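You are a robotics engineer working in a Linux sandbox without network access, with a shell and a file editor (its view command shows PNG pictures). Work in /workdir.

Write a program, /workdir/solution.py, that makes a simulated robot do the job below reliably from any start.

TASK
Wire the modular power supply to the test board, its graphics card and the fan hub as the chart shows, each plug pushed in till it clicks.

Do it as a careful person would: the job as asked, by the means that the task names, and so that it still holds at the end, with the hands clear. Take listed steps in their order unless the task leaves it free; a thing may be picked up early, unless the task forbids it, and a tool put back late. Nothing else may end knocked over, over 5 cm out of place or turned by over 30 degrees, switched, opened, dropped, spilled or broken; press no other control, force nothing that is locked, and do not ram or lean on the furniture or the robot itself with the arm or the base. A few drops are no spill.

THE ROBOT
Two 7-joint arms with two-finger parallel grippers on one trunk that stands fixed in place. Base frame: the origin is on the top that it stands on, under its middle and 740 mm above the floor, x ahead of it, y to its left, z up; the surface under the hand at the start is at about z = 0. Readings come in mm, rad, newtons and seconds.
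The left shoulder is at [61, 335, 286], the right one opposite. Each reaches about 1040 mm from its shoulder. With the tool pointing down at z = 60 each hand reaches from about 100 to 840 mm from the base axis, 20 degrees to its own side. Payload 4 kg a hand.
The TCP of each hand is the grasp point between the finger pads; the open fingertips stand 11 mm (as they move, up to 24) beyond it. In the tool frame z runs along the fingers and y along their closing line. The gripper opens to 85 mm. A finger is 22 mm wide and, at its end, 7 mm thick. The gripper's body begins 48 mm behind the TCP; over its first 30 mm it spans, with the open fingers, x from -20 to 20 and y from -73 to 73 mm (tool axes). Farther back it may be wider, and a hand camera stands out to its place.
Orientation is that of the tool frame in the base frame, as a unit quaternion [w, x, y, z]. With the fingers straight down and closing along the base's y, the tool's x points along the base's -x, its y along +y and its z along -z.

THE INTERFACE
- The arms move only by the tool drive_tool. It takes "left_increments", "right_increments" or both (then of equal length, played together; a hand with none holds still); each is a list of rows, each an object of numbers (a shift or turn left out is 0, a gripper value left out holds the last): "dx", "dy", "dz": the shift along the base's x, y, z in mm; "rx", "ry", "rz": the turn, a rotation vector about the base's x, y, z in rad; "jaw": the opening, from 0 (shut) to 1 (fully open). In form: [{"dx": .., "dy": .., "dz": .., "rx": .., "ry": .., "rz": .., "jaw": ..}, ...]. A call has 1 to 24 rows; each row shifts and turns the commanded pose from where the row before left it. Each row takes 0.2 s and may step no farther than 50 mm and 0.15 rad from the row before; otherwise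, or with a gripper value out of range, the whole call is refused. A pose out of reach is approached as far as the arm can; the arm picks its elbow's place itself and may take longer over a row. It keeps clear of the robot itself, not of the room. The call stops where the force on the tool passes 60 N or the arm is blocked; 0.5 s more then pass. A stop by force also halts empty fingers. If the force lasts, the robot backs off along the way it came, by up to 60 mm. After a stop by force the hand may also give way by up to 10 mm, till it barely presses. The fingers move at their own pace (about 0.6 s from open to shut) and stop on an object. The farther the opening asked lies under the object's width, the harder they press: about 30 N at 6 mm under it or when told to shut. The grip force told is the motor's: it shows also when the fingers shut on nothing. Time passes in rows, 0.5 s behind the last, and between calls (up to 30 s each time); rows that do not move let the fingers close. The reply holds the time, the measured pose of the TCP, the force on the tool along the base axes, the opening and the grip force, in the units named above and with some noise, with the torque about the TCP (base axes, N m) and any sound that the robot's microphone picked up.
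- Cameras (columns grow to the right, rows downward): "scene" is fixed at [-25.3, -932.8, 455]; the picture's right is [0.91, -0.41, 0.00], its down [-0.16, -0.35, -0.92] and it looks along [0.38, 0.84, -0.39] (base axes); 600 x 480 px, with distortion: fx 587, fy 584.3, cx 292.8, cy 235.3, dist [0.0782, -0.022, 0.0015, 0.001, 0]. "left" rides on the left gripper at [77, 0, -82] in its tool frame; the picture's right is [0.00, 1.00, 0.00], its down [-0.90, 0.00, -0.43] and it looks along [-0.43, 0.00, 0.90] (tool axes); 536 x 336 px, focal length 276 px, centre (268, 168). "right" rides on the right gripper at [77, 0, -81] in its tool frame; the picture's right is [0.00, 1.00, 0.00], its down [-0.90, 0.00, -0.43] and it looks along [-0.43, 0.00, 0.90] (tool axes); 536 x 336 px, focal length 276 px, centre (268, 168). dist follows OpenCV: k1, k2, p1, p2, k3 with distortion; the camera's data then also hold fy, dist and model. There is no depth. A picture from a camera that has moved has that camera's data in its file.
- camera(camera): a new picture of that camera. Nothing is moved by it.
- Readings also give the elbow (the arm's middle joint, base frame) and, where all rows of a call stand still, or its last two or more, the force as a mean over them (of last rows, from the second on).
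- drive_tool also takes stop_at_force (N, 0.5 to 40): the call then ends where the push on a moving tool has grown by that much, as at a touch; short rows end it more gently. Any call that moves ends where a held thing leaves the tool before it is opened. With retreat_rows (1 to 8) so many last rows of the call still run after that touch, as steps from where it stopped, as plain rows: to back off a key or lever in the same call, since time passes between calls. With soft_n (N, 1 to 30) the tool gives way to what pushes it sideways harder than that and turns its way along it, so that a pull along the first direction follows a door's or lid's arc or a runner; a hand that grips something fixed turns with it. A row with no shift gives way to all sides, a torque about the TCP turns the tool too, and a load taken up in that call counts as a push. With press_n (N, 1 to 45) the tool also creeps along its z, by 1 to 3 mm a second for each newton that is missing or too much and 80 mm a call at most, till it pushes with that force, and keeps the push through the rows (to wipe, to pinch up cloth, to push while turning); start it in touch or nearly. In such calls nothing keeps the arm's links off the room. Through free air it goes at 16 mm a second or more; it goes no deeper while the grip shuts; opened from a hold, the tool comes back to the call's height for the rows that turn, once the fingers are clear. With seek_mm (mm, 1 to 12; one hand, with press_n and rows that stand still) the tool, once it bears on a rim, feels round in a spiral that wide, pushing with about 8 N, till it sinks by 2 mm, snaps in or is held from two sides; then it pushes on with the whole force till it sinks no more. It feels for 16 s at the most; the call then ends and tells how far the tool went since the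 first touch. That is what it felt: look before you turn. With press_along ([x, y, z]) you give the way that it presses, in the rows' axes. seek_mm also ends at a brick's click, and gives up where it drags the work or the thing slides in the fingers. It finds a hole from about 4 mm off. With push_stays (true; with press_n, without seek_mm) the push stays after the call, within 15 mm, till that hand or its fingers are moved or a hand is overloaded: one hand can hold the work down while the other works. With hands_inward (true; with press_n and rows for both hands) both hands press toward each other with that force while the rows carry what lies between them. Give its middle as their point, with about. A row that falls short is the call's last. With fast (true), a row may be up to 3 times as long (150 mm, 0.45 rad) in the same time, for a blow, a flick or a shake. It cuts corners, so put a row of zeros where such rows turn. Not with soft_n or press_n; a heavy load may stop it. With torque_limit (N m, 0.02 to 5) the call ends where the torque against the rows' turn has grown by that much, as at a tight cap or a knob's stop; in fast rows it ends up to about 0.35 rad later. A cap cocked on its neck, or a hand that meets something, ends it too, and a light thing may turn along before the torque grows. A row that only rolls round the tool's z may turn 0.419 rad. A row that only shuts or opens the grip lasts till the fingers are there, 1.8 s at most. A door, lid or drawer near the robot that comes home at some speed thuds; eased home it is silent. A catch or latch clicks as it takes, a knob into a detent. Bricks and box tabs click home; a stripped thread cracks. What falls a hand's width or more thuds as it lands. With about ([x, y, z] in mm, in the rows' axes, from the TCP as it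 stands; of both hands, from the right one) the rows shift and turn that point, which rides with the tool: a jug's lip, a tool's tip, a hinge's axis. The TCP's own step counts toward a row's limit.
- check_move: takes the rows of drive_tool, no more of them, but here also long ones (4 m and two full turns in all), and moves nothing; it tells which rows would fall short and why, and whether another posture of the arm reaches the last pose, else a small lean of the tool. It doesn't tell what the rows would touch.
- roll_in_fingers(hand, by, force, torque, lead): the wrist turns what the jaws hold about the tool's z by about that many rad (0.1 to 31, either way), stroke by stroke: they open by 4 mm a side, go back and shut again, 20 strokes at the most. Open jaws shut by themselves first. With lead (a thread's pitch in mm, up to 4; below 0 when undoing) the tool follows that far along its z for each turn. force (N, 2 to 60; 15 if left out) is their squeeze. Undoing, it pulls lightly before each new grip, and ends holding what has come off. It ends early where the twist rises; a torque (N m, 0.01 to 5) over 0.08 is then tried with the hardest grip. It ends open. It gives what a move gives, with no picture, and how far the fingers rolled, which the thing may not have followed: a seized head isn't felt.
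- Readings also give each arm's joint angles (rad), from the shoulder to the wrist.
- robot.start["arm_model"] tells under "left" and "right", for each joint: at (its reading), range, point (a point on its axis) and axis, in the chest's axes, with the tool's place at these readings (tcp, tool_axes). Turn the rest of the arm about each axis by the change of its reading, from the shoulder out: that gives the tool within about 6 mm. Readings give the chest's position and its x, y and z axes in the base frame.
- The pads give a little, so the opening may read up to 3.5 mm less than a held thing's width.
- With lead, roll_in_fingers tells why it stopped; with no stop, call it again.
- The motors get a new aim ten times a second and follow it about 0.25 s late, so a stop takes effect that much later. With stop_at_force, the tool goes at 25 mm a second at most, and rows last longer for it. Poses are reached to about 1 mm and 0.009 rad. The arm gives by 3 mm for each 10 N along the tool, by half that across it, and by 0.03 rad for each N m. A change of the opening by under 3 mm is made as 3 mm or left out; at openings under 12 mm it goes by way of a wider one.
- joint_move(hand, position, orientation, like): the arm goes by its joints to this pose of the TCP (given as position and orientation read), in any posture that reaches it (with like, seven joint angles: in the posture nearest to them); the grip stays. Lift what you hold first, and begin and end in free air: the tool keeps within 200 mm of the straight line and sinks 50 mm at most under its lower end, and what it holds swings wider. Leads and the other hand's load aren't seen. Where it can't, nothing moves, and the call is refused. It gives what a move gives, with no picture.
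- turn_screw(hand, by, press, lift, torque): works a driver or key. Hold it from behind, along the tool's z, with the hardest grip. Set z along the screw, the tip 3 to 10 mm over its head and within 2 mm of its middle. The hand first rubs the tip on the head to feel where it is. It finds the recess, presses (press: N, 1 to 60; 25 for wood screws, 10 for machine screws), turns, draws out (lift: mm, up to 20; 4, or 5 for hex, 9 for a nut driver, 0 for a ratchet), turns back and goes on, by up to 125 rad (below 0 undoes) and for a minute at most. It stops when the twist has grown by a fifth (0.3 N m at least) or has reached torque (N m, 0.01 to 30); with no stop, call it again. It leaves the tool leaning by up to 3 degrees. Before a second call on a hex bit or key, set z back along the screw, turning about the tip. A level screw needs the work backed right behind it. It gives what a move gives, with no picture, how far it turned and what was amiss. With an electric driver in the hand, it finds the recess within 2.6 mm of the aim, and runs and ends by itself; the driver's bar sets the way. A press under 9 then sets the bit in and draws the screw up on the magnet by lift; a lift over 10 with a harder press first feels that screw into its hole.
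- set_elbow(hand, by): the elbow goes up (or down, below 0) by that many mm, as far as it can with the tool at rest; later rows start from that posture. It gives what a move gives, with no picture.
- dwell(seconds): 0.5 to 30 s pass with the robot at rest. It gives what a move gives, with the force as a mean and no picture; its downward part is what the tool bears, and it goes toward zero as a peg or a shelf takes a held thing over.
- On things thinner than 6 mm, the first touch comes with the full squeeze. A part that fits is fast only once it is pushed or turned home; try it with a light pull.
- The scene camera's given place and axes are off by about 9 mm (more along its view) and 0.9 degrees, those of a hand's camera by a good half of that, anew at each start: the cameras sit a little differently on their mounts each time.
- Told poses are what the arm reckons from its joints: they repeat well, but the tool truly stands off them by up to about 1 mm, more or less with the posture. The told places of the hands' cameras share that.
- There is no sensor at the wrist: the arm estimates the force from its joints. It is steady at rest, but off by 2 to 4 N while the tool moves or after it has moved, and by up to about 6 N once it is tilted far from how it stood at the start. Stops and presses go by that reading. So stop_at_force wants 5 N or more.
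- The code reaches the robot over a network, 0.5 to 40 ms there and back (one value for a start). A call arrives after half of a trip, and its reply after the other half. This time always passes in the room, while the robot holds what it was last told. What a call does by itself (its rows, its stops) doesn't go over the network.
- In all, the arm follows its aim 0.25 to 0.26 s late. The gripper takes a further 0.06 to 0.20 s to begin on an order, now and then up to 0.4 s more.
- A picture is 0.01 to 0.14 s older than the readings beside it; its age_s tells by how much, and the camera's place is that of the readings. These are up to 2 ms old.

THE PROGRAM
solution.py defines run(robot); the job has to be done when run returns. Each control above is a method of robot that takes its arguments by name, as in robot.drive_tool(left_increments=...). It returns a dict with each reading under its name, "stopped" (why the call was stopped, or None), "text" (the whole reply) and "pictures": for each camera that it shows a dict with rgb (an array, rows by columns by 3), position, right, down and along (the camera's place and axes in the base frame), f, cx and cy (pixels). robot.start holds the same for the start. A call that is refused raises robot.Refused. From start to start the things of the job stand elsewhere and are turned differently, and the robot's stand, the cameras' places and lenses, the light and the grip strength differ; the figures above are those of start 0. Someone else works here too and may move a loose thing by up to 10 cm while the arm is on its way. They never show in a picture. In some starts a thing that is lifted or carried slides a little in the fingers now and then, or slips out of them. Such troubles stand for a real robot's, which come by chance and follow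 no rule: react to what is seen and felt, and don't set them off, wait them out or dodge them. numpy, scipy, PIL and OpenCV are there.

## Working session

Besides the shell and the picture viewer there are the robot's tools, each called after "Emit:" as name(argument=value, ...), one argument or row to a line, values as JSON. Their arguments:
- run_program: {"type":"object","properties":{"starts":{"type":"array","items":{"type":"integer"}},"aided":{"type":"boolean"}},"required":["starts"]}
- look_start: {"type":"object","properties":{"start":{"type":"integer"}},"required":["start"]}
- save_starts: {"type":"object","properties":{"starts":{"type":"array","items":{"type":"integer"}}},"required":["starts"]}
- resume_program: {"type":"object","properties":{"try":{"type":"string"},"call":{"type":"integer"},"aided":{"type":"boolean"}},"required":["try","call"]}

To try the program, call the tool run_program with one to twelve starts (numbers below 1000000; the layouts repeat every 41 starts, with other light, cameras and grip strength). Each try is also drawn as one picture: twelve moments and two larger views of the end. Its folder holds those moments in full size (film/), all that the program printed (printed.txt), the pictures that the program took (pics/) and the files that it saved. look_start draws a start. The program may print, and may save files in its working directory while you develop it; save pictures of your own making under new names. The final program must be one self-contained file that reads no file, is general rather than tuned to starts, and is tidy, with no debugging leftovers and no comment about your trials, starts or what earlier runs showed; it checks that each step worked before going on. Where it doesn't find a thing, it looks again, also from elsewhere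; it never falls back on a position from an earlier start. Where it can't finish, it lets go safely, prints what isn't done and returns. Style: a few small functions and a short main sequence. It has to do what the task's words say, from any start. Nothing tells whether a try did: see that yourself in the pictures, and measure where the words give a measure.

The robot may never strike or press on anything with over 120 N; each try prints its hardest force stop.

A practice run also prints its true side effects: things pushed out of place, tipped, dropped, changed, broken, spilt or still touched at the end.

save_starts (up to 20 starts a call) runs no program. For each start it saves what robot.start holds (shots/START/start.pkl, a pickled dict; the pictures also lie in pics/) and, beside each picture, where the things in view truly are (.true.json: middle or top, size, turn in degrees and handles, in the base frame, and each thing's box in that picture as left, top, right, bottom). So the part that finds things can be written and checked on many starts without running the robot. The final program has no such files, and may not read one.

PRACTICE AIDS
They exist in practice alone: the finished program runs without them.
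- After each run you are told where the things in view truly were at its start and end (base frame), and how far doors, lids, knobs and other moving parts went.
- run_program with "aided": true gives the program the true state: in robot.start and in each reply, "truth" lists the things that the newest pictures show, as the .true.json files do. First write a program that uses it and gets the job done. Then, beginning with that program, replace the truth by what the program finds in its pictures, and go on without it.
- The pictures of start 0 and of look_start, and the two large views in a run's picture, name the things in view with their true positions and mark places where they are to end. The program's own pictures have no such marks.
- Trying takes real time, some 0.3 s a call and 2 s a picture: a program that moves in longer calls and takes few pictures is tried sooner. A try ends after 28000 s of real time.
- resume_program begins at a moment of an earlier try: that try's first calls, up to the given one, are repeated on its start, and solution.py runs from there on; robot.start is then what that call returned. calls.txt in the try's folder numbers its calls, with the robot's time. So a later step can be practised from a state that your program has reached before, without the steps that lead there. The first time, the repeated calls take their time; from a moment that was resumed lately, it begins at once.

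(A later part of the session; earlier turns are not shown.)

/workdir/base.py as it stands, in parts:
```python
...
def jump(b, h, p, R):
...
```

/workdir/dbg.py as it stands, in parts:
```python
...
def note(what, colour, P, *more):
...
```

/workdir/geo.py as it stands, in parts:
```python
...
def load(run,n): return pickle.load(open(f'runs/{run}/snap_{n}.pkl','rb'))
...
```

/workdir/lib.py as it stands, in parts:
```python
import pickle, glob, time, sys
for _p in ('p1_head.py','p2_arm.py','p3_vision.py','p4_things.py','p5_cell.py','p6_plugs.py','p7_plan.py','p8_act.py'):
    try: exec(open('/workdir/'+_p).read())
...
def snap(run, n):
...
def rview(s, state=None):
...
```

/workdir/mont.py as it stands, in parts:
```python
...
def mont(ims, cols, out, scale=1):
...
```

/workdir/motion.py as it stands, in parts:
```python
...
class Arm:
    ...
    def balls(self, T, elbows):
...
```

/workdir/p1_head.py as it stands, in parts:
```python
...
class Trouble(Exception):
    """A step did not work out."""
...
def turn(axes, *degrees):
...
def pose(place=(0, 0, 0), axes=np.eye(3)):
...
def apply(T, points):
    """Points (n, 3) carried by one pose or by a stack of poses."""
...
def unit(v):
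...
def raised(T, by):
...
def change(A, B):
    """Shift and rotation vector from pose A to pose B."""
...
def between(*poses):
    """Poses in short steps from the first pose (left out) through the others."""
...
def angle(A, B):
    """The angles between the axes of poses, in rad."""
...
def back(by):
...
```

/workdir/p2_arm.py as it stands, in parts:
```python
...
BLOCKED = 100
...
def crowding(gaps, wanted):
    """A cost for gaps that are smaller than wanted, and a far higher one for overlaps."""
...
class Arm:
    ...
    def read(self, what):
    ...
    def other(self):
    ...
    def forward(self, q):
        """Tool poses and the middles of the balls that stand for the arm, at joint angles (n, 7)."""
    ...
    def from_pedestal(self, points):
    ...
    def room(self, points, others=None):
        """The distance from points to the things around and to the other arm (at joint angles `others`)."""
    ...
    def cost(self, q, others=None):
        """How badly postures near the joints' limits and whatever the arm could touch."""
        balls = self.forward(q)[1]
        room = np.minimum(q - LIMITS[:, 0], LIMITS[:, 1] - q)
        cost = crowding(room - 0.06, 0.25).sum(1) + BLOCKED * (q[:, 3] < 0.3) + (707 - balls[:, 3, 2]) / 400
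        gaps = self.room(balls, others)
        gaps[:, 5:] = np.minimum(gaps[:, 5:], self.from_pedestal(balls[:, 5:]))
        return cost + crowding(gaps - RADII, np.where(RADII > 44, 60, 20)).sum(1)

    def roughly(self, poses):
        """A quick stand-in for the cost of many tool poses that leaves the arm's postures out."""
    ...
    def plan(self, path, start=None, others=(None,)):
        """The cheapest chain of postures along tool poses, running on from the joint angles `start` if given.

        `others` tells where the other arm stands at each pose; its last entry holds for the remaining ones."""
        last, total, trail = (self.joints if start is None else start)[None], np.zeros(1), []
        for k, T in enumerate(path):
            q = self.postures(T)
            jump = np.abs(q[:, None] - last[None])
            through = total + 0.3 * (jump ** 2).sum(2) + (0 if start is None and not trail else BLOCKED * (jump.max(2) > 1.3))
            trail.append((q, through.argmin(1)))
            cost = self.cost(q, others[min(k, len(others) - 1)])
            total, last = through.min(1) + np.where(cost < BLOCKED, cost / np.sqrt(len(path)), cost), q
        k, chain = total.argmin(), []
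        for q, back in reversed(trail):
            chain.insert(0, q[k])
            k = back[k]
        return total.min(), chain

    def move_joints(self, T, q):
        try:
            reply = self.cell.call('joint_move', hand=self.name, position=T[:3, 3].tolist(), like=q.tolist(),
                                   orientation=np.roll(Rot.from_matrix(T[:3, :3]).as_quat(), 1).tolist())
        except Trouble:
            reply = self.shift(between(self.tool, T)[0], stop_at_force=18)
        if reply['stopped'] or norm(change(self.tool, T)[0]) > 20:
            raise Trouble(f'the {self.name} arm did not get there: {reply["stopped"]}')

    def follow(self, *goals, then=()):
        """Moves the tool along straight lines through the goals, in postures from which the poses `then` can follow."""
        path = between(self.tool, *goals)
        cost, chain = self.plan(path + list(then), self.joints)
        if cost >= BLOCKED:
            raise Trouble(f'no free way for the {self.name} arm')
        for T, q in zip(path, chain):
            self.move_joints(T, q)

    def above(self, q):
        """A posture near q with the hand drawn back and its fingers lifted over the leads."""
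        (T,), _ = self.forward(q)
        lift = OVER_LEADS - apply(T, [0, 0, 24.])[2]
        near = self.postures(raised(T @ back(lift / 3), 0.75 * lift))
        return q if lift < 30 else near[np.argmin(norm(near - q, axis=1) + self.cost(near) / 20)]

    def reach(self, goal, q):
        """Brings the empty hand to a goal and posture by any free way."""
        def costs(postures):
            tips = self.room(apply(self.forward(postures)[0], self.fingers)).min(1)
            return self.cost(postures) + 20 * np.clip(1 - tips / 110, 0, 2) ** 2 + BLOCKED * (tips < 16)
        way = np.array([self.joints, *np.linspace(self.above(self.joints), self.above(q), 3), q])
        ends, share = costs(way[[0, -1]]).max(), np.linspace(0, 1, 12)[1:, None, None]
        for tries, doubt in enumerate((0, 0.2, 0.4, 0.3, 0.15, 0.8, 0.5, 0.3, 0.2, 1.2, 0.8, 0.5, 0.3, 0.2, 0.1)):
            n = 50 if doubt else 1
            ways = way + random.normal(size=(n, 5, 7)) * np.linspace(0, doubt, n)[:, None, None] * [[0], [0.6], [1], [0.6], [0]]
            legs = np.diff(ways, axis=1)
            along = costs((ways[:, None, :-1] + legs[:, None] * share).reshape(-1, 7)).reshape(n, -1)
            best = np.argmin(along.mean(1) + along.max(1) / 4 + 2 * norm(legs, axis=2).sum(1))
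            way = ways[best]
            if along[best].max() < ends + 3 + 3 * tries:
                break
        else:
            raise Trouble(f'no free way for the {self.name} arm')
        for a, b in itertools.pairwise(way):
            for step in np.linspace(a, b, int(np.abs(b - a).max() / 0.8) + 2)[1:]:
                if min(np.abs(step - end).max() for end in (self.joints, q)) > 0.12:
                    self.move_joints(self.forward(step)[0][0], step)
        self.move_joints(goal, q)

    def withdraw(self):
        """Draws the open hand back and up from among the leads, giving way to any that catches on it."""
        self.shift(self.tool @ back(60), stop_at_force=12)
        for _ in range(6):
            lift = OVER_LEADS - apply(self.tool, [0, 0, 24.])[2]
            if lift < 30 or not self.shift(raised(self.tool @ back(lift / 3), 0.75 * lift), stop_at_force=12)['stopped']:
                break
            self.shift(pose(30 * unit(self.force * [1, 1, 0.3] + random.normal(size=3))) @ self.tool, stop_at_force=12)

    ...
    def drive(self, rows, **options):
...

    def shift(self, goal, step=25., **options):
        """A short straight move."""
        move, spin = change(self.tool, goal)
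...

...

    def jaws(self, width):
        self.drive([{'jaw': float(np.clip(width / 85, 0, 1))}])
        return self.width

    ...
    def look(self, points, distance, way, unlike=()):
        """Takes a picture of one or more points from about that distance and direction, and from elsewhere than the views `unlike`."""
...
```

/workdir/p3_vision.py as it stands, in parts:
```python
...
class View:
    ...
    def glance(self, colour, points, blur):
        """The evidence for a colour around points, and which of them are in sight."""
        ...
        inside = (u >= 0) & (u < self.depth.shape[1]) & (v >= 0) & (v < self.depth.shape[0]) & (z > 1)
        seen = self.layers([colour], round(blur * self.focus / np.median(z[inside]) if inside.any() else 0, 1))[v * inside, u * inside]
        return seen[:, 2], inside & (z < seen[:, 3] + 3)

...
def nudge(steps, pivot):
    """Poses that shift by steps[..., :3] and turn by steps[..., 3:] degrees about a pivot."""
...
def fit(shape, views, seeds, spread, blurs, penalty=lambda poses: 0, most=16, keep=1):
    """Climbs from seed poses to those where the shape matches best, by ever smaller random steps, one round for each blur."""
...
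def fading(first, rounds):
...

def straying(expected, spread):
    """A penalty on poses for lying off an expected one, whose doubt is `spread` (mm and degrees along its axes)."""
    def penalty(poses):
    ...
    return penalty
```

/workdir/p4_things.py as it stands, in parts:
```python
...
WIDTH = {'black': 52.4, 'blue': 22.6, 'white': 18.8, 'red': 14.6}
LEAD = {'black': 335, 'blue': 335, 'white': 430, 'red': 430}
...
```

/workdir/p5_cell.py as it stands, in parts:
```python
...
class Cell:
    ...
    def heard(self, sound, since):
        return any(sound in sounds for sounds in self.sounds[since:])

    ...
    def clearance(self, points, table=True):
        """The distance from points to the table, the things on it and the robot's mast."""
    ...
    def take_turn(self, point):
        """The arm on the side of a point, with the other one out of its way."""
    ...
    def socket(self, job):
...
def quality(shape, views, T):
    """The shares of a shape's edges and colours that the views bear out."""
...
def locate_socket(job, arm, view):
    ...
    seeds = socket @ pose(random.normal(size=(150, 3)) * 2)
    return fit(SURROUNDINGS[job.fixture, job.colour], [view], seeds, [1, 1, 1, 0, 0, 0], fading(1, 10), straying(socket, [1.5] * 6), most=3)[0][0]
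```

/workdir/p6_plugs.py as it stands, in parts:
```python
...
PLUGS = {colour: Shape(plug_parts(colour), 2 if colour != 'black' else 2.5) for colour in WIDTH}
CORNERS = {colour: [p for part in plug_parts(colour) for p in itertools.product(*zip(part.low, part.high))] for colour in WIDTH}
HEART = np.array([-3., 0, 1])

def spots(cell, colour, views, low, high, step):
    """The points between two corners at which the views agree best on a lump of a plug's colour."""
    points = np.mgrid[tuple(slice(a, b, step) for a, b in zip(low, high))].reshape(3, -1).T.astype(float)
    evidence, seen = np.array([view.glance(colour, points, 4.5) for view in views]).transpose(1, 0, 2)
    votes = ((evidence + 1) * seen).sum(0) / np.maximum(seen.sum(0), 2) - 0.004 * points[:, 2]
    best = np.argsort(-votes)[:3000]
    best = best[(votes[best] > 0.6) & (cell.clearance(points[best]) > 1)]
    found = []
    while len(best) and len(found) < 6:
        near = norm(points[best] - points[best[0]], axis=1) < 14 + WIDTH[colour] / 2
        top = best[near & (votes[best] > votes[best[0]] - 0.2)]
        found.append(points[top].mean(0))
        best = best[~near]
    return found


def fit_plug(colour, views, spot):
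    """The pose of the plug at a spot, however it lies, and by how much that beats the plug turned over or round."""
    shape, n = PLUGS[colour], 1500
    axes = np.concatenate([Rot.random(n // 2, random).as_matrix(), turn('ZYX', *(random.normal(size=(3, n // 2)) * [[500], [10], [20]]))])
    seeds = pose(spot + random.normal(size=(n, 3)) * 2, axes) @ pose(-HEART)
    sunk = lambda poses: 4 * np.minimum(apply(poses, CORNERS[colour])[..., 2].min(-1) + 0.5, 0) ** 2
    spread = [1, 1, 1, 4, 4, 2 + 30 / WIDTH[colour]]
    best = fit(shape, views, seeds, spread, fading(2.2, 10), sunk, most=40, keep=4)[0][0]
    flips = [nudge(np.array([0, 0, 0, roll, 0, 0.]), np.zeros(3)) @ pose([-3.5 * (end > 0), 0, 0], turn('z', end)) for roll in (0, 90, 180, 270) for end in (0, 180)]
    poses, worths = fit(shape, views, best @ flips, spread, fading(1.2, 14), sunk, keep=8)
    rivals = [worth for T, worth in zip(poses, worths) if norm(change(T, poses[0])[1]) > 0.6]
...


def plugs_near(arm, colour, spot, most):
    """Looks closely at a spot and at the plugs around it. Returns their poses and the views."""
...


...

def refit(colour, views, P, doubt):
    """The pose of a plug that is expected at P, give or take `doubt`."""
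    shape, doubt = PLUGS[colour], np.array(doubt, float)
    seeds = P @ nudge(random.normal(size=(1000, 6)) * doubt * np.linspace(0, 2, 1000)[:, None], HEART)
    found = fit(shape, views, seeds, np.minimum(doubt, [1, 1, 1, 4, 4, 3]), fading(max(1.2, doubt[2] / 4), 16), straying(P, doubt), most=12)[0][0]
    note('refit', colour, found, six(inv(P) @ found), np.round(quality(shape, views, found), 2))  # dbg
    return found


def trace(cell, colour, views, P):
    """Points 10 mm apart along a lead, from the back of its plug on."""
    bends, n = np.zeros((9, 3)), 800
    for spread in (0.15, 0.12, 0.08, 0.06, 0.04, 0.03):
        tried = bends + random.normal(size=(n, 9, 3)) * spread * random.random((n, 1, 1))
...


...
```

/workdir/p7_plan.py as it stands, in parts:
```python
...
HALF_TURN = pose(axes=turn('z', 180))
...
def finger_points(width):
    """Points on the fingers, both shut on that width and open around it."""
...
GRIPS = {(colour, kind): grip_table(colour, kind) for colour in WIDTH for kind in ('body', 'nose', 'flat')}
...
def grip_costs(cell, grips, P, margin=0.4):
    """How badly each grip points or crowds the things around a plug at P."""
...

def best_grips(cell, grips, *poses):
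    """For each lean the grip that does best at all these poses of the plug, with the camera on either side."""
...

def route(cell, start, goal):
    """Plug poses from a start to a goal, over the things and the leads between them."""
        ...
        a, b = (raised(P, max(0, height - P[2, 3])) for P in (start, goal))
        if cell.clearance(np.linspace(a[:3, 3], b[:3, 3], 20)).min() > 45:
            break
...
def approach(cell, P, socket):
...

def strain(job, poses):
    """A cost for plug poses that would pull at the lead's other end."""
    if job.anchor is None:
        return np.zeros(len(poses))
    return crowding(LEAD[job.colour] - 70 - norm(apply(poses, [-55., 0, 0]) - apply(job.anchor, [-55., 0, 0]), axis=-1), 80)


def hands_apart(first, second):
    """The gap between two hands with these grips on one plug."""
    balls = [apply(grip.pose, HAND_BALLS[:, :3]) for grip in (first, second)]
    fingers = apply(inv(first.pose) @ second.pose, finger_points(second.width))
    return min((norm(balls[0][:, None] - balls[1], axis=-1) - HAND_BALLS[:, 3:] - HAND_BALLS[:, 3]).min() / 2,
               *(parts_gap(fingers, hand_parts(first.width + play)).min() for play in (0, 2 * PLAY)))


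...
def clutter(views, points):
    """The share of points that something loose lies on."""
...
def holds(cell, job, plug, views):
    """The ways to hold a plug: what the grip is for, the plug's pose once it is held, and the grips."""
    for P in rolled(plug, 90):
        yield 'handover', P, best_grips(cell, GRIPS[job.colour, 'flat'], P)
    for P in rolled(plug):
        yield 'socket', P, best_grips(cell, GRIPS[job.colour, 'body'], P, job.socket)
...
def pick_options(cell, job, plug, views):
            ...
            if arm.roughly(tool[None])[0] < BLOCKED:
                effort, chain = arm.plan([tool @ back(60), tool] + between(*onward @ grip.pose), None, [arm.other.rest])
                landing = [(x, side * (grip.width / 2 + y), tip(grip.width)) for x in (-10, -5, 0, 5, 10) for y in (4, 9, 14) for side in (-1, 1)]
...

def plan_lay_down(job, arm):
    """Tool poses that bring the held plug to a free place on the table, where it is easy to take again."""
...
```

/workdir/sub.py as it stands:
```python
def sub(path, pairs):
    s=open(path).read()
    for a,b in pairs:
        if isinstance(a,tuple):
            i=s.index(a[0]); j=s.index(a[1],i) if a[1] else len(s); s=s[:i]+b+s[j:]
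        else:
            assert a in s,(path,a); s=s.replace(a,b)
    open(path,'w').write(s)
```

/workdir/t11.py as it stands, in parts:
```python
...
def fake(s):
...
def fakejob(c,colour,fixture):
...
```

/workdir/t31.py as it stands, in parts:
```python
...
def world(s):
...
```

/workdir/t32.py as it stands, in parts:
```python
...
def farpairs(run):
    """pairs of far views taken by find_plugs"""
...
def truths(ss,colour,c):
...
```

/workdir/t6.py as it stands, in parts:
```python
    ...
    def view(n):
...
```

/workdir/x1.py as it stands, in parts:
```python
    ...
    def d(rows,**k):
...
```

```bash
cd /workdir && cat > t33.py <<'E'
from t31 import *
def why(c,a,q,others):
    b=a.forward(q)[1][0]; room=np.minimum(q-LIMITS[:,0],LIMITS[:,1]-q); g=a.room(b,others)-RADII
    g2=a.from_pedestal(b[5:])-RADII[5:]
    return f'lim j{room.argmin()} {room.min():.2f} q3 {q[3]:.2f} gap b{g.argmin()} {g.min():.0f} ped {g2.min():.0f}'
if __name__=='__main__':
  for s in eval(sys.argv[1]):
    c,th=world(s); j=fakejob(c,'black','test board'); B=c.things['power supply'][0]; print(s,B[:2,3], [(g.lean,round(g.cost,1)) for g in j.takes[::2]])
    for g in j.takes:
        if g.lean not in (50,60,70,90): continue
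        eye=apply(g.pose,[77.,0,-82]); v=np.degrees(np.arctan2(-eye[0],eye[2]))
        out=f'  lean {g.lean} v{v:.0f}'
        for a in c.arms:
            e,ch=a.plan([j.socket@g.pose],None,[a.other.rest]); out+=f' | {a.name[0]} {e:.0f} '+why(c,a,ch[0],a.other.rest)
        print(out)
    for xy in ((-140,-90),(-140,-150),(-190,-150),(-90,-170),(-140,-210)):
        out=f'  at {xy}'
        for h in (0,-20,-40,-60,-80,-100):
            P=B@pose([*xy,5.3],turn('z',h)); best=(999,'')
            for g in best_grips(c,GRIPS['black','body'],P,j.socket):
                for a in c.arms:
                    tool=P@g.pose
                    if a.roughly(tool[None])[0]<BLOCKED and g.lean<=60:
                        e,ch=a.plan([raised(tool,60),tool]+between(*approach(c,P,j.socket)@g.pose),None,[a.other.rest])
                        best=min(best,(round(e),a.name[0]+str(g.lean)))
            out+=f' {h}:{best[0]}{best[1]}'
        print(out,flush=True)
E
(python3 t33.py "[3,10,25]" > v/o1.txt &  python3 t33.py "[9,21,12]" > v/o2.txt; wait); cat v/o1.txt v/o2.txt
```

```text
3 [462. -93.] [(50, np.float64(9.5)), (130, np.float64(9.5)), (40, np.float64(10.2)), (140, np.float64(10.2)), (20, np.float64(10.3)), (160, np.float64(10.4)), (30, np.float64(10.5)), (60, np.float64(10.6))]
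  lean 50 v15 | l 8 lim j5 0.68 q3 1.38 gap b8 1 ped 317 | r 8 lim j3 0.28 q3 2.25 gap b8 1 ped 204
  lean 50 v88 | l 13 lim j4 0.27 q3 1.38 gap b7 1 ped 316 | r 11 lim j3 0.28 q3 2.25 gap b7 1 ped 204
  lean 60 v25 | l 3 lim j5 0.88 q3 1.54 gap b8 15 ped 311 | r 2 lim j3 0.37 q3 2.16 gap b8 15 ped 229
  lean 60 v97 | l 5 lim j6 0.17 q3 1.54 gap b7 15 ped 299 | r 5 lim j3 0.37 q3 2.16 gap b7 15 ped 227
  at (-140, -90) 0:16l60 -20:137l50 -40:133l50 -60:7r60 -80:130r50 -100:999
  at (-140, -150) 0:999 -20:13l60 -40:12l60 -60:6r60 -80:6r60 -100:133r50
  at (-190, -150) 0:999 -20:15l60 -40:135l50 -60:10r60 -80:6r60 -100:4r60
  at (-90, -170) 0:255l30 -20:13l60 -40:8l60 -60:194r40 -80:195r40 -100:399l30
  at (-140, -210) 0:999 -20:677l30 -40:8l60 -60:7l60 -80:4r60 -100:129r50
10 [ 512. -143.] [(50, np.float64(9.5)), (130, np.float64(9.5)), (40, np.float64(10.2)), (140, np.float64(10.2)), (20, np.float64(10.3)), (160, np.float64(10.4)), (30, np.float64(10.5)), (60, np.float64(10.6))]
  lean 50 v15 | l 9 lim j5 0.48 q3 1.04 gap b8 1 ped 387 | r 8 lim j3 0.36 q3 2.17 gap b8 1 ped 228
  lean 50 v88 | l 14 lim j4 0.37 q3 1.04 gap b7 1 ped 387 | r 10 lim j0 0.31 q3 2.17 gap b7 1 ped 231
  lean 60 v25 | l 3 lim j5 0.69 q3 1.24 gap b8 15 ped 381 | r 2 lim j3 0.42 q3 2.11 gap b8 15 ped 240
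  lean 60 v97 | l 8 lim j4 0.37 q3 1.24 gap b7 15 ped 370 | r 5 lim j3 0.42 q3 2.11 gap b7 15 ped 240
  at (-140, -90) 0:406l40 -20:11l60 -40:9l60 -60:6r60 -80:129r50 -100:999
  at (-140, -150) 0:685l30 -20:17l60 -40:8l60 -60:5r60 -80:6r60 -100:132r50
  at (-190, -150) 0:999 -20:23l60 -40:8l60 -60:7r60 -80:6r60 -100:4r60
  at (-90, -170) 0:205l40 -20:16l60 -40:8l60 -60:193r40 -80:194r40 -100:397r30
  at (-140, -210) 0:791l30 -20:682l30 -40:8l60 -60:7l60 -80:4r60 -100:129r50
25 [ 362. -243.] [(50, np.float64(9.5)), (130, np.float64(9.5)), (40, np.float64(10.2)), (140, np.float64(10.2)), (20, np.float64(10.3)), (160, np.float64(10.4)), (30, np.float64(10.5)), (60, np.float64(10.6))]
  lean 50 v15 | l 14 lim j5 0.28 q3 0.85 gap b8 1 ped 405 | r 116 lim j3 -0.18 q3 2.71 gap b8 1 ped 67
  lean 50 v88 | l 12 lim j4 0.17 q3 0.85 gap b7 1 ped 389 | r 116 lim j3 -0.18 q3 2.71 gap b7 1 ped 67
  lean 60 v25 | l 8 lim j5 0.55 q3 1.11 gap b8 15 ped 398 | r 110 lim j3 -0.14 q3 2.67 gap b8 15 ped 73
  lean 60 v97 | l 7 lim j4 0.23 q3 1.11 gap b7 15 ped 367 | r 112 lim j3 -0.14 q3 2.67 gap b7 15 ped 73
  at (-140, -90) 0:999 -20:999 -40:999 -60:148l50 -80:137l50 -100:999
  at (-140, -150) 0:999 -20:999 -40:999 -60:999 -80:11l60 -100:140l50
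  at (-190, -150) 0:999 -20:999 -40:999 -60:999 -80:999 -100:999
  at (-90, -170) 0:999 -20:999 -40:999 -60:999 -80:819l40 -100:999
  at (-140, -210) 0:999 -20:999 -40:999 -60:999 -80:12l60 -100:137l50
9 [ 412. -193.] [(50, np.float64(9.5)), (130, np.float64(9.5)), (40, np.float64(10.2)), (140, np.float64(10.2)), (20, np.float64(10.3)), (160, np.float64(10.4)), (30, np.float64(10.5)), (60, np.float64(10.6))]
  lean 50 v15 | l 13 lim j4 0.22 q3 1.04 gap b8 1 ped 376 | r 115 lim j3 0.01 q3 2.52 gap b8 1 ped 122
  lean 50 v88 | l 9 lim j4 0.22 q3 1.04 gap b7 1 ped 366 | r 117 lim j3 0.01 q3 2.52 gap b7 1 ped 122
  lean 60 v25 | l 7 lim j4 0.31 q3 1.26 gap b8 15 ped 370 | r 8 lim j3 0.07 q3 2.46 gap b8 15 ped 136
  lean 60 v97 | l 3 lim j4 0.31 q3 1.26 gap b7 15 ped 345 | r 11 lim j3 0.07 q3 2.46 gap b7 15 ped 136
  at (-140, -90) 0:999 -20:27l60 -40:16l60 -60:11l60 -80:133l50 -100:999
  at (-140, -150) 0:999 -20:999 -40:20l60 -60:9l60 -80:10l60 -100:136l50
  at (-190, -150) 0:999 -20:999 -40:999 -60:144l50 -80:9l60 -100:7l60
  at (-90, -170) 0:999 -20:999 -40:16l60 -60:309l40 -80:309l40 -100:722r30
  at (-140, -210) 0:999 -20:999 -40:999 -60:11l60 -80:7l60 -100:133l50
21 [ 312. -293.] [(50, np.float64(9.5)), (130, np.float64(9.5)), (40, np.float64(10.2)), (140, np.float64(10.2)), (20, np.float64(10.3)), (160, np.float64(10.4)), (30, np.float64(10.5)), (60, np.float64(10.6))]
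  lean 50 v15 | l 29 lim j5 0.07 q3 0.56 gap b8 1 ped 443 | r 122 lim j3 -0.32 q3 2.85 gap b8 1 ped 27
  lean 50 v88 | l 30 lim j5 0.08 q3 0.56 gap b7 1 ped 422 | r 121 lim j3 -0.32 q3 2.85 gap b7 1 ped 27
  lean 60 v25 | l 15 lim j5 0.29 q3 0.91 gap b8 15 ped 435 | r 114 lim j3 -0.32 q3 2.85 gap b8 17 ped 26
  lean 60 v97 | l 18 lim j5 0.29 q3 0.91 gap b7 15 ped 398 | r 113 lim j3 -0.32 q3 2.85 gap b7 17 ped 26
  at (-140, -90) 0:999 -20:999 -40:999 -60:999 -80:999 -100:999
  at (-140, -150) 0:999 -20:999 -40:999 -60:999 -80:999 -100:999
  at (-190, -150) 0:999 -20:999 -40:999 -60:999 -80:999 -100:999
  at (-90, -170) 0:999 -20:999 -40:999 -60:999 -80:999 -100:999
  at (-140, -210) 0:999 -20:999 -40:999 -60:999 -80:999 -100:636l50
12 [ 462. -193.] [(50, np.float64(9.5)), (130, np.float64(9.5)), (40, np.float64(10.2)), (140, np.float64(10.2)), (20, np.float64(10.3)), (160, np.float64(10.4)), (30, np.float64(10.5)), (60, np.float64(10.6))]
  lean 50 v15 | l 11 lim j4 0.30 q3 0.92 gap b8 1 ped 400 | r 10 lim j3 0.16 q3 2.37 gap b8 1 ped 171
  lean 50 v88 | l 7 lim j4 0.30 q3 0.92 gap b7 1 ped 393 | r 12 lim j3 0.16 q3 2.37 gap b7 1 ped 171
  lean 60 v25 | l 6 lim j4 0.40 q3 1.15 gap b8 15 ped 393 | r 4 lim j3 0.21 q3 2.32 gap b8 15 ped 183
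  lean 60 v97 | l 2 lim j4 0.40 q3 1.15 gap b7 15 ped 374 | r 6 lim j3 0.21 q3 2.32 gap b7 15 ped 183
  at (-140, -90) 0:999 -20:19l60 -40:11l60 -60:9r60 -80:133l50 -100:999
  at (-140, -150) 0:999 -20:999 -40:11l60 -60:8l60 -80:8r60 -100:136r50
  at (-190, -150) 0:999 -20:999 -40:20l60 -60:9l60 -80:8r60 -100:5r60
  at (-90, -170) 0:999 -20:999 -40:10l60 -60:415l40 -80:198r40 -100:401r30
  at (-140, -210) 0:999 -20:999 -40:999 -60:8l60 -80:6r60 -100:133r50
```

```bash
cd /workdir && grep -H "^bench\|^ *bench" runs/01[2-9]*/log.txt runs/01[2-9]*/printed.txt 2>/dev/null | cut -c1-120 | sort -u | head -30; python3 - <<'E'
exec(open('/workdir/lib.py').read())
ims=[]
for run in ('012_start21','012_start25'):
    for f in sorted(glob.glob(f'runs/{run}/snap_*.pkl'))[:40]:
        s=pickle.load(open(f,'rb'))
        if s.get('truth'):
            pass
    print(run,{t['name']:t['centre'] for f in sorted(glob.glob(f'runs/{run}/snap_*.pkl')) for t in (pickle.load(open(f,'rb')).get('truth') or [])})
ims=[cv2.imread(f'shots/{s}/pics/000_scene.png')[...,::-1] for s in (21,25,37)]
mont(ims,3,'v/a.png')
E
```

```text
runs/014_start3/log.txt:bench [464.2 -93.8   0.    0.    0.    1. ] (0.27662247, 0.45489964)
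runs/014_start3/printed.txt:bench [464.2 -93.8   0.    0.    0.    1. ] (0.27662247, 0.45489964)
runs/015_start12/log.txt:bench [ 411.4 -241.4    0.     0.     0.     0.5] (0.3529876, 0.45805362)
runs/015_start12/printed.txt:bench [ 411.4 -241.4    0.     0.     0.     0.5] (0.3529876, 0.45805362)
runs/015_start17/log.txt:bench [ 515.2 -146.1    0.     0.     0.     0.2] (0.25309393, 0.56600845)
runs/015_start17/printed.txt:bench [ 515.2 -146.1    0.     0.     0.     0.2] (0.25309393, 0.56600845)
runs/015_start25/log.txt:bench [ 361.1 -244.2    0.     0.     0.     0.2] (0.30519497, 0.50421846)
runs/015_start25/printed.txt:bench [ 361.1 -244.2    0.     0.     0.     0.2] (0.30519497, 0.50421846)
runs/015_start9/log.txt:bench [ 412.4 -194.7    0.     0.     0.    -0.1] (0.28245312, 0.44733322)
runs/015_start9/printed.txt:bench [ 412.4 -194.7    0.     0.     0.    -0.1] (0.28245312, 0.44733322)
runs/016_start10/log.txt:bench [ 511.2 -143.8    0.     0.     0.     0.1] [0.43 0.47]
runs/016_start10/printed.txt:bench [ 511.2 -143.8    0.     0.     0.     0.1] [0.43 0.47]
runs/016_start17/log.txt:bench [ 515.3 -140.2    0.     0.     0.     1. ] [0.31 0.54]
runs/016_start17/printed.txt:bench [ 515.3 -140.2    0.     0.     0.     1. ] [0.31 0.54]
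runs/016_start3/log.txt:bench [470.2 -94.4   0.    0.    0.   -0.3] [0.26 0.52]
runs/016_start3/printed.txt:bench [470.2 -94.4   0.    0.    0.   -0.3] [0.26 0.52]
runs/017_start10/log.txt:bench [ 511.6 -144.3    0.     0.     0.     0.2] [0.38 0.49]
runs/017_start17/log.txt:bench [ 513.7 -143.4    0.     0.     0.     0.2] [0.37 0.5 ]
runs/017_start3/log.txt:bench [460.9 -93.1   0.    0.    0.    0.6] [0.34 0.45]
runs/017_start9/log.txt:bench [ 416.2 -194.1    0.     0.     0.     0.7] [0.32 0.45]
runs/019_start10/log.txt:bench [ 510.7 -143.3    0.     0.     0.     0.3] [0.42 0.46]
runs/019_start17/log.txt:bench [ 515.9 -142.7    0.     0.     0.     0.6] [0.28 0.54]
runs/019_start3/log.txt:bench [461.9 -92.8   0.    0.    0.    0.9] [0.32 0.46]
runs/019_start9/log.txt:bench [ 419.5 -194.8    0.     0.     0.    -0.3] [0.27 0.51]
012_start21 {'twenty-four-pin power lead': [138.0, -218.0, 14.0], 'black twenty-four-pin plug': [198.0, -301.0, 7.0], 'eight-pin power lead': [84.0, 223.0, 4.0], 'white eight-pin plug': [189.0, 172.0, 7.0], 'six-pin power lead': [219.0, 310.0, 4.0], 'red six-pin plug': [290.0, 227.0, 7.0], 'four-pin power lead': [211.0, -439.0, 3.0], 'blue four-pin plug': [306.0, -442.0, 7.0], 'wiring chart': [492.0, 173.0, 133.0]}
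012_start25 {'twenty-four-pin power lead': [190.0, -407.0, 6.0], 'black twenty-four-pin plug': [293.0, -400.0, 7.0], 'eight-pin power lead': [87.0, 176.0, 4.0], 'white eight-pin plug': [185.0, 113.0, 7.0], 'six-pin power lead': [201.0, 285.0, 4.0], 'red six-pin plug': [306.0, 253.0, 7.0], 'four-pin power lead': [334.0, -470.0, 3.0], 'blue four-pin plug': [395.0, -540.0, 7.0], 'wiring chart': [456.0, 100.0, 133.0]}
```

View /workdir/v/a.png

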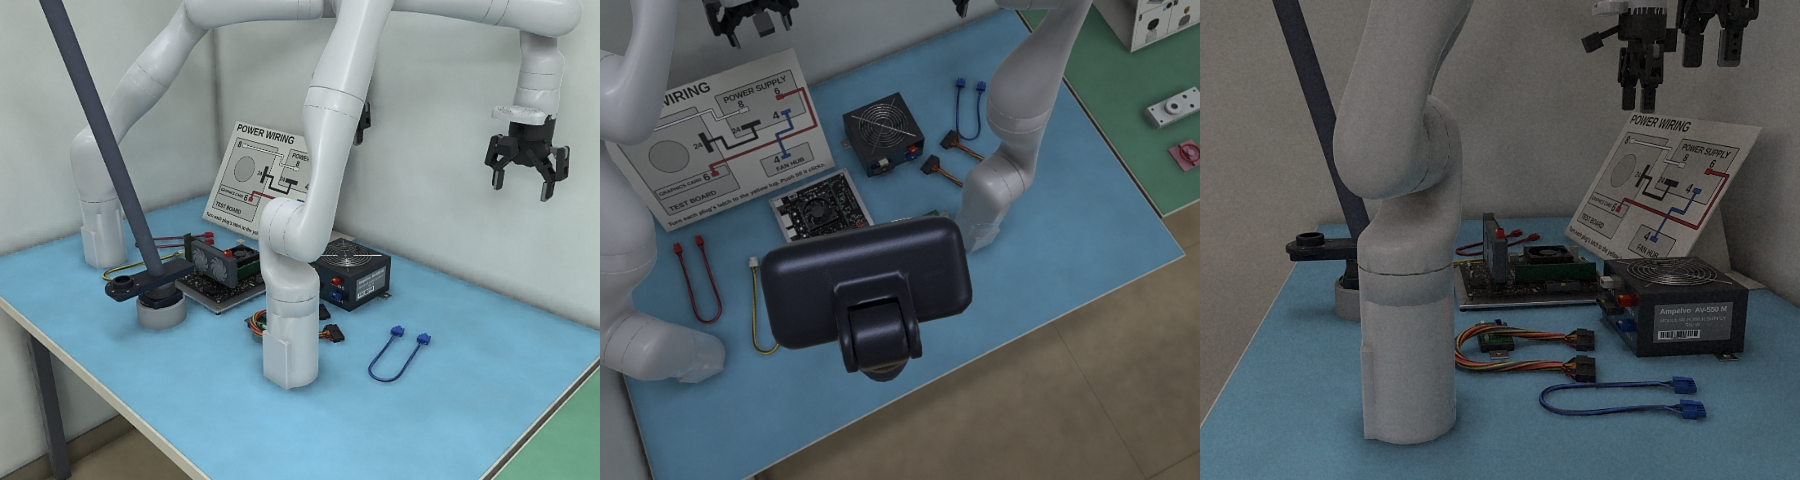

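```bash
cd /workdir && mkdir -p old3 && cp p*.py old3/ && cat > e1.py <<'E'
from sub import sub
sub('p2_arm.py',[
("""            through = total + 0.3 * (jump ** 2).sum(2) + (0 if start is None and not trail else BLOCKED * (jump.max(2) > 1.3))
""","""            swerve = jump[..., 1] * np.maximum(jump[..., 0], jump[..., 2]) + jump[..., 4] * jump[..., 5]
            rough = 20 * swerve ** 2 + BLOCKED * ((jump.max(2) > 1.3) | (swerve > 0.45))
            through = total + 0.3 * (jump ** 2).sum(2) + rough * (start is not None or k > 0)
"""),
("""        gaps[:, 5:] = np.minimum(gaps[:, 5:], self.from_pedestal(balls[:, 5:]))
""","""        gaps[:, 5:] = np.minimum(gaps[:, 5:], self.from_pedestal(balls[:, 5:]) - 20)
"""),
(("    def follow(self","    def above(self"),'''    def follow(self, *goals, then=()):
        """Moves the tool along straight lines through the goals, in postures from which the poses `then` can follow."""
        path = between(self.tool, *goals)
        for k, T in enumerate(path):
            cost, chain = self.plan(path[k:] + list(then), self.joints)
            if cost >= BLOCKED:
                raise Trouble(f'no free way for the {self.name} arm')
            self.move_joints(T, chain[0])

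'''),
(("    def reach(self","    def withdraw(self"),'''    def way_to(self, q):
        """Postures in short steps along a free way for the empty hand to the posture q."""
        def costs(postures):
            tools = self.forward(postures)[0]
            tips, astray = self.room(apply(tools, self.fingers)).min(1), np.maximum(tools[:, 2, 3] - 600, 0) + np.maximum(50 - tools[:, 0, 3], 0)
            return self.cost(postures) + 20 * np.clip(1 - tips / 110, 0, 2) ** 2 + BLOCKED * (tips < 16) + astray / 25
        way = np.array([self.joints, *np.linspace(self.above(self.joints), self.above(q), 3), q])
        ends, share = costs(way[[0, -1]]).max(), np.linspace(0, 1, 12)[1:, None, None]
        for tries, doubt in enumerate((0, 0.2, 0.4, 0.3, 0.15, 0.8, 0.5, 0.3, 0.2, 1.2, 0.8, 0.5, 0.3, 0.2, 0.1)):
            n = 50 if doubt else 1
            ways = way + random.normal(size=(n, 5, 7)) * np.linspace(0, doubt, n)[:, None, None] * [[0], [0.6], [1], [0.6], [0]]
            legs = np.diff(ways, axis=1)
            along = costs((ways[:, None, :-1] + legs[:, None] * share).reshape(-1, 7)).reshape(n, -1)
            best = np.argmin(along.mean(1) + along.max(1) / 4 + 2 * norm(legs, axis=2).sum(1))
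            way = ways[best]
            if along[best].max() < ends + 3 + 3 * tries:
                return [step for a, b in itertools.pairwise(way) for step in np.linspace(a, b, int(np.abs(b - a).max() / 0.8) + 2)[1:]]
        raise Trouble(f'no free way for the {self.name} arm')

    def reach(self, goal, q):
        """Brings the empty hand to a goal and posture. Where the arm does not go as planned, the way is planned anew."""
        for _ in range(3):
            for step in self.way_to(q):
                if min(np.abs(step - end).max() for end in (self.joints, q)) > 0.12:
                    self.move_joints(self.forward(step)[0][0], step)
                    if np.abs(step - self.joints).max() > 0.45:
                        break
            else:
                return self.move_joints(goal, q)
        raise Trouble(f'the {self.name} arm did not get there')

'''),
(("    def shift(self","    def jaws(self"),'''    def shift(self, goal, step=25., force=20):
        """A short straight move that ends early if it meets that force."""
        move, spin = change(self.tool, goal)
        n = int(np.clip(np.ceil(max(norm(move) / step, norm(spin) / 0.1)), 1, 24))
        return self.drive([dict(zip(('dx', 'dy', 'dz', 'rx', 'ry', 'rz'), (np.r_[move, spin] / n).tolist()))] * n, stop_at_force=force)

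    def ease(self, goal):
        """Moves gently to a goal close by."""
        for force in (8, 14):
            if not self.shift(goal, 3, force)['stopped']:
                break
        if norm(change(self.tool, goal)[0]) > 3:
            raise Trouble(f'something is in the way of the {self.name} hand')

'''),
("stop_at_force=18","force=18"),("stop_at_force=12","force=12"),
])
sub('p3_vision.py',[
(("def straying(",None),'''def straying(expected, spread, views=()):
    """A penalty on poses for lying off an expected one, whose doubt is `spread` (mm and degrees along its axes).

    A single view tells little of distance, so a shift along its line of sight counts much more."""
    sight = 5 / max(spread[:3]) * unit(apply(inv(expected), views[0].camera[:3, 3])) if len(views) == 1 else np.zeros(3)

    def penalty(poses):
        off = inv(expected) @ poses
        spin = Rot.from_matrix(off[..., :3, :3].reshape(-1, 3, 3)).as_rotvec(degrees=True).reshape(*off.shape[:-2], 3)
        return ((np.concatenate([off[..., :3, 3], spin], -1) / spread) ** 2).sum(-1) + (off[..., :3, 3] @ sight) ** 2
    return penalty
''')])
sub('p5_cell.py',[
("straying(socket, [1.5] * 6), most=3)","straying(socket, [1.5] * 6, [view]), most=3)"),
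("""        return any(sound in sounds for sounds in self.sounds[since:])""","""        return sum(sounds.count(sound) for sounds in self.sounds[since:])"""),
])
E
python3 e1.py && grep -h -o "'heard': '[^']*'" runs/019*/log.txt | sort | uniq -c; cat > t34.py <<'E'
from t32 import *
def spots2(cell, colour, views, low, high, step, a=0.5, b=0.3):
    points = np.mgrid[tuple(slice(a, b, step) for a, b in zip(low, high))].reshape(3, -1).T.astype(float)
    def votes(what, blur):
        evidence, seen = np.array([view.glance(what, points, blur) for view in views]).transpose(1, 0, 2)
        return ((evidence + 1) * seen).sum(0) / np.maximum(seen.sum(0), 2)
    v=votes(colour,4.5); k=v>0.6; points,v=points[k],v[k]
    if not len(points): return []
    k=cell.clearance(points)>1; points,v=points[k],v[k]
    if not len(points): return []
    return points,v,votes(colour,10+WIDTH[colour]/2),votes(STRANDS[colour],14)
if __name__=='__main__':
  out=[]
  for run in sys.argv[2:]:
    for colour,fx,att,a,b in farpairs(run):
        ss=[snap(run,a),snap(run,b)]; c=fake(ss[1]); vs=[rview(s) for s in ss]
        T=[t['centre'] for t in truths(ss,colour,c)]
        r=spots2(c,colour,vs,(90,-650,6),(640,650,130),5)
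        if len(r) and T: out.append((run,colour,fx,att,a,np.array(T,float),[np.float32(x) for x in r],[P for (f,k),(P,_) in c.seated.items() if k==colour]))
  pickle.dump(out,open(sys.argv[1],'wb'))
E
(python3 t34.py v/s1.pkl 019_start3 019_start9 &  python3 t34.py v/s2.pkl 019_start10 019_start17; wait); ls -la v/s?.pkl
```

```text
      3 'heard': 'pop'
     24 'heard': 'snap'
      1 'heard': 'thud'
-rw-r--r-- 1 agent agent 17469750 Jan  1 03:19 v/s1.pkl
-rw-r--r-- 1 agent agent 18230750 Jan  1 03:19 v/s2.pkl
```

```bash
cd /workdir && cat > t35.py <<'E'
from lib import *
D=pickle.load(open('v/s1.pkl','rb'))+pickle.load(open('v/s2.pkl','rb'))
def rank(d,a,b,anch):
    run,colour,fx,att,n,T,(p,v,big,st),A=d
    sc=v-a*big+b*np.minimum(st,0.5)-0.004*p[:,2]
    if anch and A: sc=sc-10*(norm(p-A[0][:3,3],axis=1)>LEAD[colour]-20)
    best=np.argsort(-sc)[:20000]
    for r in range(6):
        if not len(best): break
        if norm(T-p[best[0]],axis=1).min()<35: return r
        best=best[norm(p[best]-p[best[0]],axis=1)>=50]
    return 9
D=[d for d in D if (norm(d[6][0][:,None]-d[5],axis=2).min(1)<15).any() and d[6][1][norm(d[6][0][:,None]-d[5],axis=2).min(1)<15].max()>1.0]
print(len(D))
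for a,b,an in ((0,0,0),(0,0,1),(.3,0,1),(.6,0,1),(.3,1,1),(.6,1,1),(0,1,1),(.3,2,1),(.6,2,1)):
    print(a,b,an,*[c[:3]+':'+''.join(str(rank(d,a,b,an)) for d in D if d[1]==c) for c in WIDTH])
E
python3 t35.py
```

```text
82
0 0 0 bla:0000000000002000000 blu:00000000000000000 whi:0011493941540000001000100099949394 red:000002000001
0 0 1 bla:0000000000002000000 blu:00000000000000000 whi:0011493341540000001000100099949394 red:000002000001
0.3 0 1 bla:0000000000001000000 blu:00000000000000000 whi:0011493132530000000000000024999399 red:000002000000
0.6 0 1 bla:0000000000001000000 blu:00000000000000000 whi:0021392232430000000000000003491499 red:000001000000
0.3 1 1 bla:0000000000003000000 blu:00000000000000000 whi:0001240010210000000000000000010191 red:000003000001
0.6 1 1 bla:0000000000003000000 blu:00000000000000000 whi:0001190000210000000000000000030102 red:000002000001
0 1 1 bla:0000000000003000000 blu:00000000000000000 whi:0000240020220000001000000002510191 red:000003000002
0.3 2 1 bla:0000000000009000000 blu:00000000000000000 whi:0100000000200000000000000000000000 red:000004100002
0.6 2 1 bla:0000000000005000000 blu:00000000000000000 whi:0001010000300000000000000000000100 red:000004000002
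```

```bash
cd /workdir && cat > e2.py <<'E'
from sub import sub
sub('p6_plugs.py',[
(("def spots(","def fit_plug("),'''def spots(cell, colour, views, low, high, step):
    """The points between two corners at which the views agree best on a lump of a plug's colour."""
    def votes(what, blur):
        evidence, seen = np.array([view.glance(what, points, blur) for view in views]).transpose(1, 0, 2)
        return ((evidence + 1) * seen).sum(0) / np.maximum(seen.sum(0), 2)
    points = np.mgrid[tuple(slice(a, b, step) for a, b in zip(low, high))].reshape(3, -1).T.astype(float)
    points = points[votes(colour, 4.5) > 0.65 + 0.003 * points[:, 2]]
    points, found = points[cell.clearance(points) > 1], []
    worth = votes(colour, 4.5) - 0.3 * votes(colour, 10 + WIDTH[colour] / 2) - 0.004 * points[:, 2]
    if colour == 'white':  # So much else is white that its yellow lead must show beside it.
        worth += 2 * np.minimum(votes(STRANDS[colour], 14), 0.5)
    while len(points) and len(found) < 8:
        near = norm(points - points[worth.argmax()], axis=1) < 14 + WIDTH[colour] / 2
        found.append(points[near & (worth > worth.max() - 0.2)].mean(0))
        points, worth = points[~near], worth[~near]
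    return found


'''),
('''    """The pose of the plug at a spot, however it lies, and by how much that beats the plug turned over or round."""''','''    """The pose of the plug at a spot, however it lies. One that seems to hover just over the table is set down on it."""'''),
("""    sunk = lambda poses: 4 * np.minimum(apply(poses, CORNERS[colour])[..., 2].min(-1) + 0.5, 0) ** 2
""","""    height = lambda poses: apply(poses, CORNERS[colour])[..., 2].min(-1)
    sunk = lambda poses: 4 * np.minimum(height(poses) + 0.5, 0) ** 2
"""),
(("    poses, worths = fit(shape, views, best @ flips","def plugs_near"),'''    P = fit(shape, views, best @ flips, spread, fading(1.2, 14), sunk, keep=8)[0][0]
    sight = np.mean([view.camera[:3, 3] for view in views], 0) - P[:3, 3]
    return P, pose(-sight / sight[2] * height(P) * (height(P) < 3)) @ P


'''),
(("def plugs_near","def refit"),'''def plugs_near(arm, colour, spot, most, strict):
    """Looks closely at a spot and at the plugs around it. Returns their poses and the views."""
    views, aims, found = [], [], []
    for _ in range(3):
        aims.append(spot)
        views.append(arm.look(spot, 165, (-0.3, 0.3 * arm.side, 1)))
        views.append(arm.look(spot, 165, UP, views[-1:]))
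        points = spots(arm.cell, colour, views, np.maximum(aims[0] - [90, 90, 40], [70, -1e3, 4]), aims[0] + [90, 90, 30], 3)[:most + 1]
        spot = next((point for point in points[:most] if norm(aims - point, axis=1).min() > 35), None)
        if spot is None:
            break
    for point in points:
        seen, P = fit_plug(colour, views, point)
        edges, colours = quality(PLUGS[colour], views, seen)
        note('plug', colour, P, round(seen[2, 3] - P[2, 3], 1), round(edges, 2), round(colours, 2))  # dbg
        if edges > 0.15 and colours > strict and all(norm(change(P, other)[0]) > 12 for other in found):
            found.append(P)
            if len(found) == most:
                break
    return found, views


def find_plugs(cell, job):
    """Searches for the lead's loose plugs, where it is expected first and then over the whole table."""
    job.views, visited = [], [(0, 0, 0)]
    for middle in (job.near, job.near + random.normal(size=3) * [60, 60, 0], (300, -330, 0), (300, 330, 0), (330, 0, 0)):
        arm = cell.take_turn(middle)
        with suppress(Trouble):
            job.views = job.views[-4:] + [arm.look(np.array(middle), 370, (0, 0.3 * side, 1)) for side in (arm.side, -arm.side)]
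            fresh = [spot for spot in spots(cell, job.colour, job.views, (90, -650, 6), (640, 650, 130), 5) if norm(visited - spot, axis=1).min() > 50
                     and (job.anchor is None or norm(spot - job.anchor[:3, 3]) < LEAD[job.colour])]
            for spot in fresh[:2]:
                note('spot', job.colour, pose(spot))  # dbg
                visited.append(spot)
                found, views = plugs_near(cell.take_turn(spot), job.colour, spot, 2 if job.anchor is None else 1, 0.6 * 0.6 ** job.vain_searches)
                if found:
                    return found, views
    job.vain_searches += 1
    raise Trouble(f'no loose {job.colour} plug was found')


'''),
(("def refit","def trace"),'''def refit(colour, views, P, doubt):
    """The pose of a plug that is expected at P, give or take `doubt`. A single view must make a strong case for a large change."""
    def search(doubt):
        seeds = P @ nudge(random.normal(size=(800, 6)) * doubt * np.linspace(0, 2, 800)[:, None], HEART)
        poses, worths = fit(PLUGS[colour], views, seeds, np.minimum(doubt, [1, 1, 1, 4, 4, 3]), fading(max(1, doubt[2] / 3), 14), straying(P, doubt, views), most=10)
        return poses[0], worths[0]
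    (close, worth), (far, more) = search(np.minimum(doubt, [0.6, 0.6, 0.6, 1.5, 1.5, 1.5])), search(np.array(doubt))
    found = far if more > worth + 18 * (len(views) == 1) else close
    note('refit', colour, found, six(inv(P) @ found), round(worth), round(more), np.round(quality(PLUGS[colour], views, found), 2))  # dbg
    return found


'''),
])
sub('p3_vision.py',[
("round(blur * self.focus / np.median(z[inside]) if inside.any() else 0, 1))","round(blur * self.focus / np.median(z[inside]) if inside.any() else 0, 1))"),
])
sub('p7_plan.py',[
(("def best_grips","def route"),'''def blinds(grip):
    """Whether the hand's camera, with this grip, cannot see both the plug's nose and the socket before it."""
    x, _, z = apply(grip, [77., 0, -82])
    return not 22 < abs(np.degrees(np.arctan2(-x, z)) % 360 - 90) < 85


def best_grips(cell, grips, *poses):
    """For each lean the grip that does best at all these poses of the plug, with the camera on either side."""
    costs, best = sum(grip_costs(cell, grips, P) for P in poses) + [grip.weak for grip in grips], {}
    for k in np.argsort(costs)[:(costs < BLOCKED).sum()]:
        best.setdefault(grips[k].lean, k)
    return [Record(**{**vars(grips[k]), 'pose': G, 'cost': costs[k] + 7 * (grips[k].kind == 'body' and blinds(G))})
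            for k in list(best.values())[:10] for G in (grips[k].pose, grips[k].pose @ HALF_TURN)]


def rolled(P, offset, play):
    """The poses that jaws can roll a plug into by at most `play` degrees, if they meet its sides or, with an offset of 90 degrees, its faces."""
    roll = (np.degrees(np.arctan2(P[2, 1], P[2, 2])) + offset + 90) % 180 - 90
    if abs(P[2, 0]) > 0.85:
        return [P]
    return [P @ pose(axes=turn('x', jaws - roll)) for jaws in np.unique(np.clip([-20, 0, 20, roll // 10 * 10], roll - play, roll + play).round()) if abs(jaws) < 62]


'''),
("20)).min() > 45:","20)).min() > 30:"),
(("def strain","def hands_apart"),'''def strain(job, poses):
    """A cost for plug poses that would pull at the lead's other end, given that the lead needs room to bend."""
    if job.anchor is None:
        return np.zeros(len(poses))
    bend = 7.5 * WIRE[job.colour]
    return crowding(LEAD[job.colour] + 10 - 2 * bend - norm(apply(poses, [-bend, 0, 0]) - apply(job.anchor, [-bend, 0, 0]), axis=-1), 70)


def poised(tool, gap):
    """Where a hand comes from to take something that lies: partly from behind and mostly from above."""
    return pose(gap * unit([0, 0, 2.] - tool[:3, 2])) @ tool


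'''),
("rolled(plug, 90):","rolled(plug, 90, 30):"),
("for P in rolled(plug):","for P in rolled(plug, 0, 330 / WIDTH[job.colour]):"),
("arm.plan([tool @ back(60), tool]","arm.plan([poised(tool, 60), tool]"),
(("def plan_lay_down",None),'''def retake_costs(job, cell, places):
    """A rough cost of taking a plug from each place straight to the socket, even if it comes to lie a little turned."""
    level = pose(places[:, :3, 3] * [1, 1, 0] + [0, 0, 5.3], turn('z', np.degrees(np.arctan2(places[:, 1, 0], places[:, 0, 0]))))
    roomiest = level[cell.clearance(level[:, :3, 3], table=False).argmax()]
    costs = [sum(arm.roughly(level @ pose(axes=turn('z', yaw)) @ grip.pose) + grip_costs(cell, [grip] * len(level), level @ pose(axes=turn('z', yaw))) for yaw in (-12, 0, 15)) / 3
             + arm.roughly((job.socket @ grip.pose)[None]) + grip.cost
             for grip in best_grips(cell, GRIPS[job.colour, 'body'], roomiest, job.socket)[:8] for arm in cell.arms]
    return np.min([*costs, np.full(len(level), 70)], 0) + 2 * angle(level, job.socket)


def plan_lay_down(job, arm):
    """Tool poses that bring the held plug to a free place on the table, where it is easy to take again."""
    cell, P, n = arm.cell, arm.plug, 30000
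    tilts = random.uniform([0, -20, -180], [360, 50, 180], (n, 3)) * np.c_[np.ones(n), np.repeat(random.random((n, 1)) < 0.5, 2, 1)]
    places = pose(P[:3, 3] * [1, 1, 0] + random.uniform(-280, 280, (n, 3)) * [1, 1, 0], turn('ZYX', *tilts.T))
    places[:, 2, 3] += 2 - apply(places, np.r_[CORNERS[job.colour], apply(arm.grip.pose, finger_points(arm.grip.width))])[..., 2].min(1)
    costs = (angle(places, P) + norm(places[:, :3, 3] - job.home, axis=1) / 60 + 2 * strain(job, places) + 8 * np.abs(places[:, 2, 0]) + 6 * angle(places, pose()) * (places[:, 2, 2] < 0.999)
             + 10 * np.maximum((places @ arm.grip.pose)[:, 2, 2] + 0.7, 0) + 4 * crowding(cell.clearance(places[:, :3, 3], table=False) - 30, 50))
    places, costs = places[np.argsort(costs)[:1200]], np.sort(costs)[:1200]
    around = places[:, None, :3, 3] * [1, 1, 0] + np.mgrid[-45:46:15, -45:46:15, 3:4].reshape(3, -1).T
    costs += 30 * clutter(job.views, around) + arm.roughly(raised(places @ arm.grip.pose, 40)) + retake_costs(job, cell, places) / (1 + (job.colour != 'black'))
    ways = [np.array([*route(cell, P, raised(places[k], 15)), places[k]]) @ arm.grip.pose for k in np.argsort(costs)[:12]]
    efforts = [arm.plan(between(arm.tool, *way), arm.joints)[0] for way in ways]
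    return ways[np.argmin(np.sort(costs)[:12] + efforts)]
'''),
])
E
python3 e2.py; sed -n 1,40p t24.py | head -30
```

```text
import re,sys,glob
for f in sorted(glob.glob('runs/01[679]_start*/log.txt'),key=lambda f:(int(f.split('start')[1].split('/')[0]),f)):
    job=None; seq=[]; out=[]; prev=None
    for l in open(f):
        if l.startswith(' JOB'):
            job=l.split(); job=job[1][:3]+'-'+job[2][0]; seq=[]
        m=re.search(r"'press_n': (\d+)",l); w=re.search(r' w ([\d.]+) ([\d.]+)',l)
        if m: prev=(m.group(1),w.group(1),w.group(2))
        if 'snap' in l and 'heard' in l:
            out.append(f"{job}:{'p'+m.group(1) if m else 'after'+(prev[0] if prev else '')} w{w.group(1) if w else ''} g{w.group(2) if w else ''}")
    print(f.split('/')[1],' | '.join(out))
```

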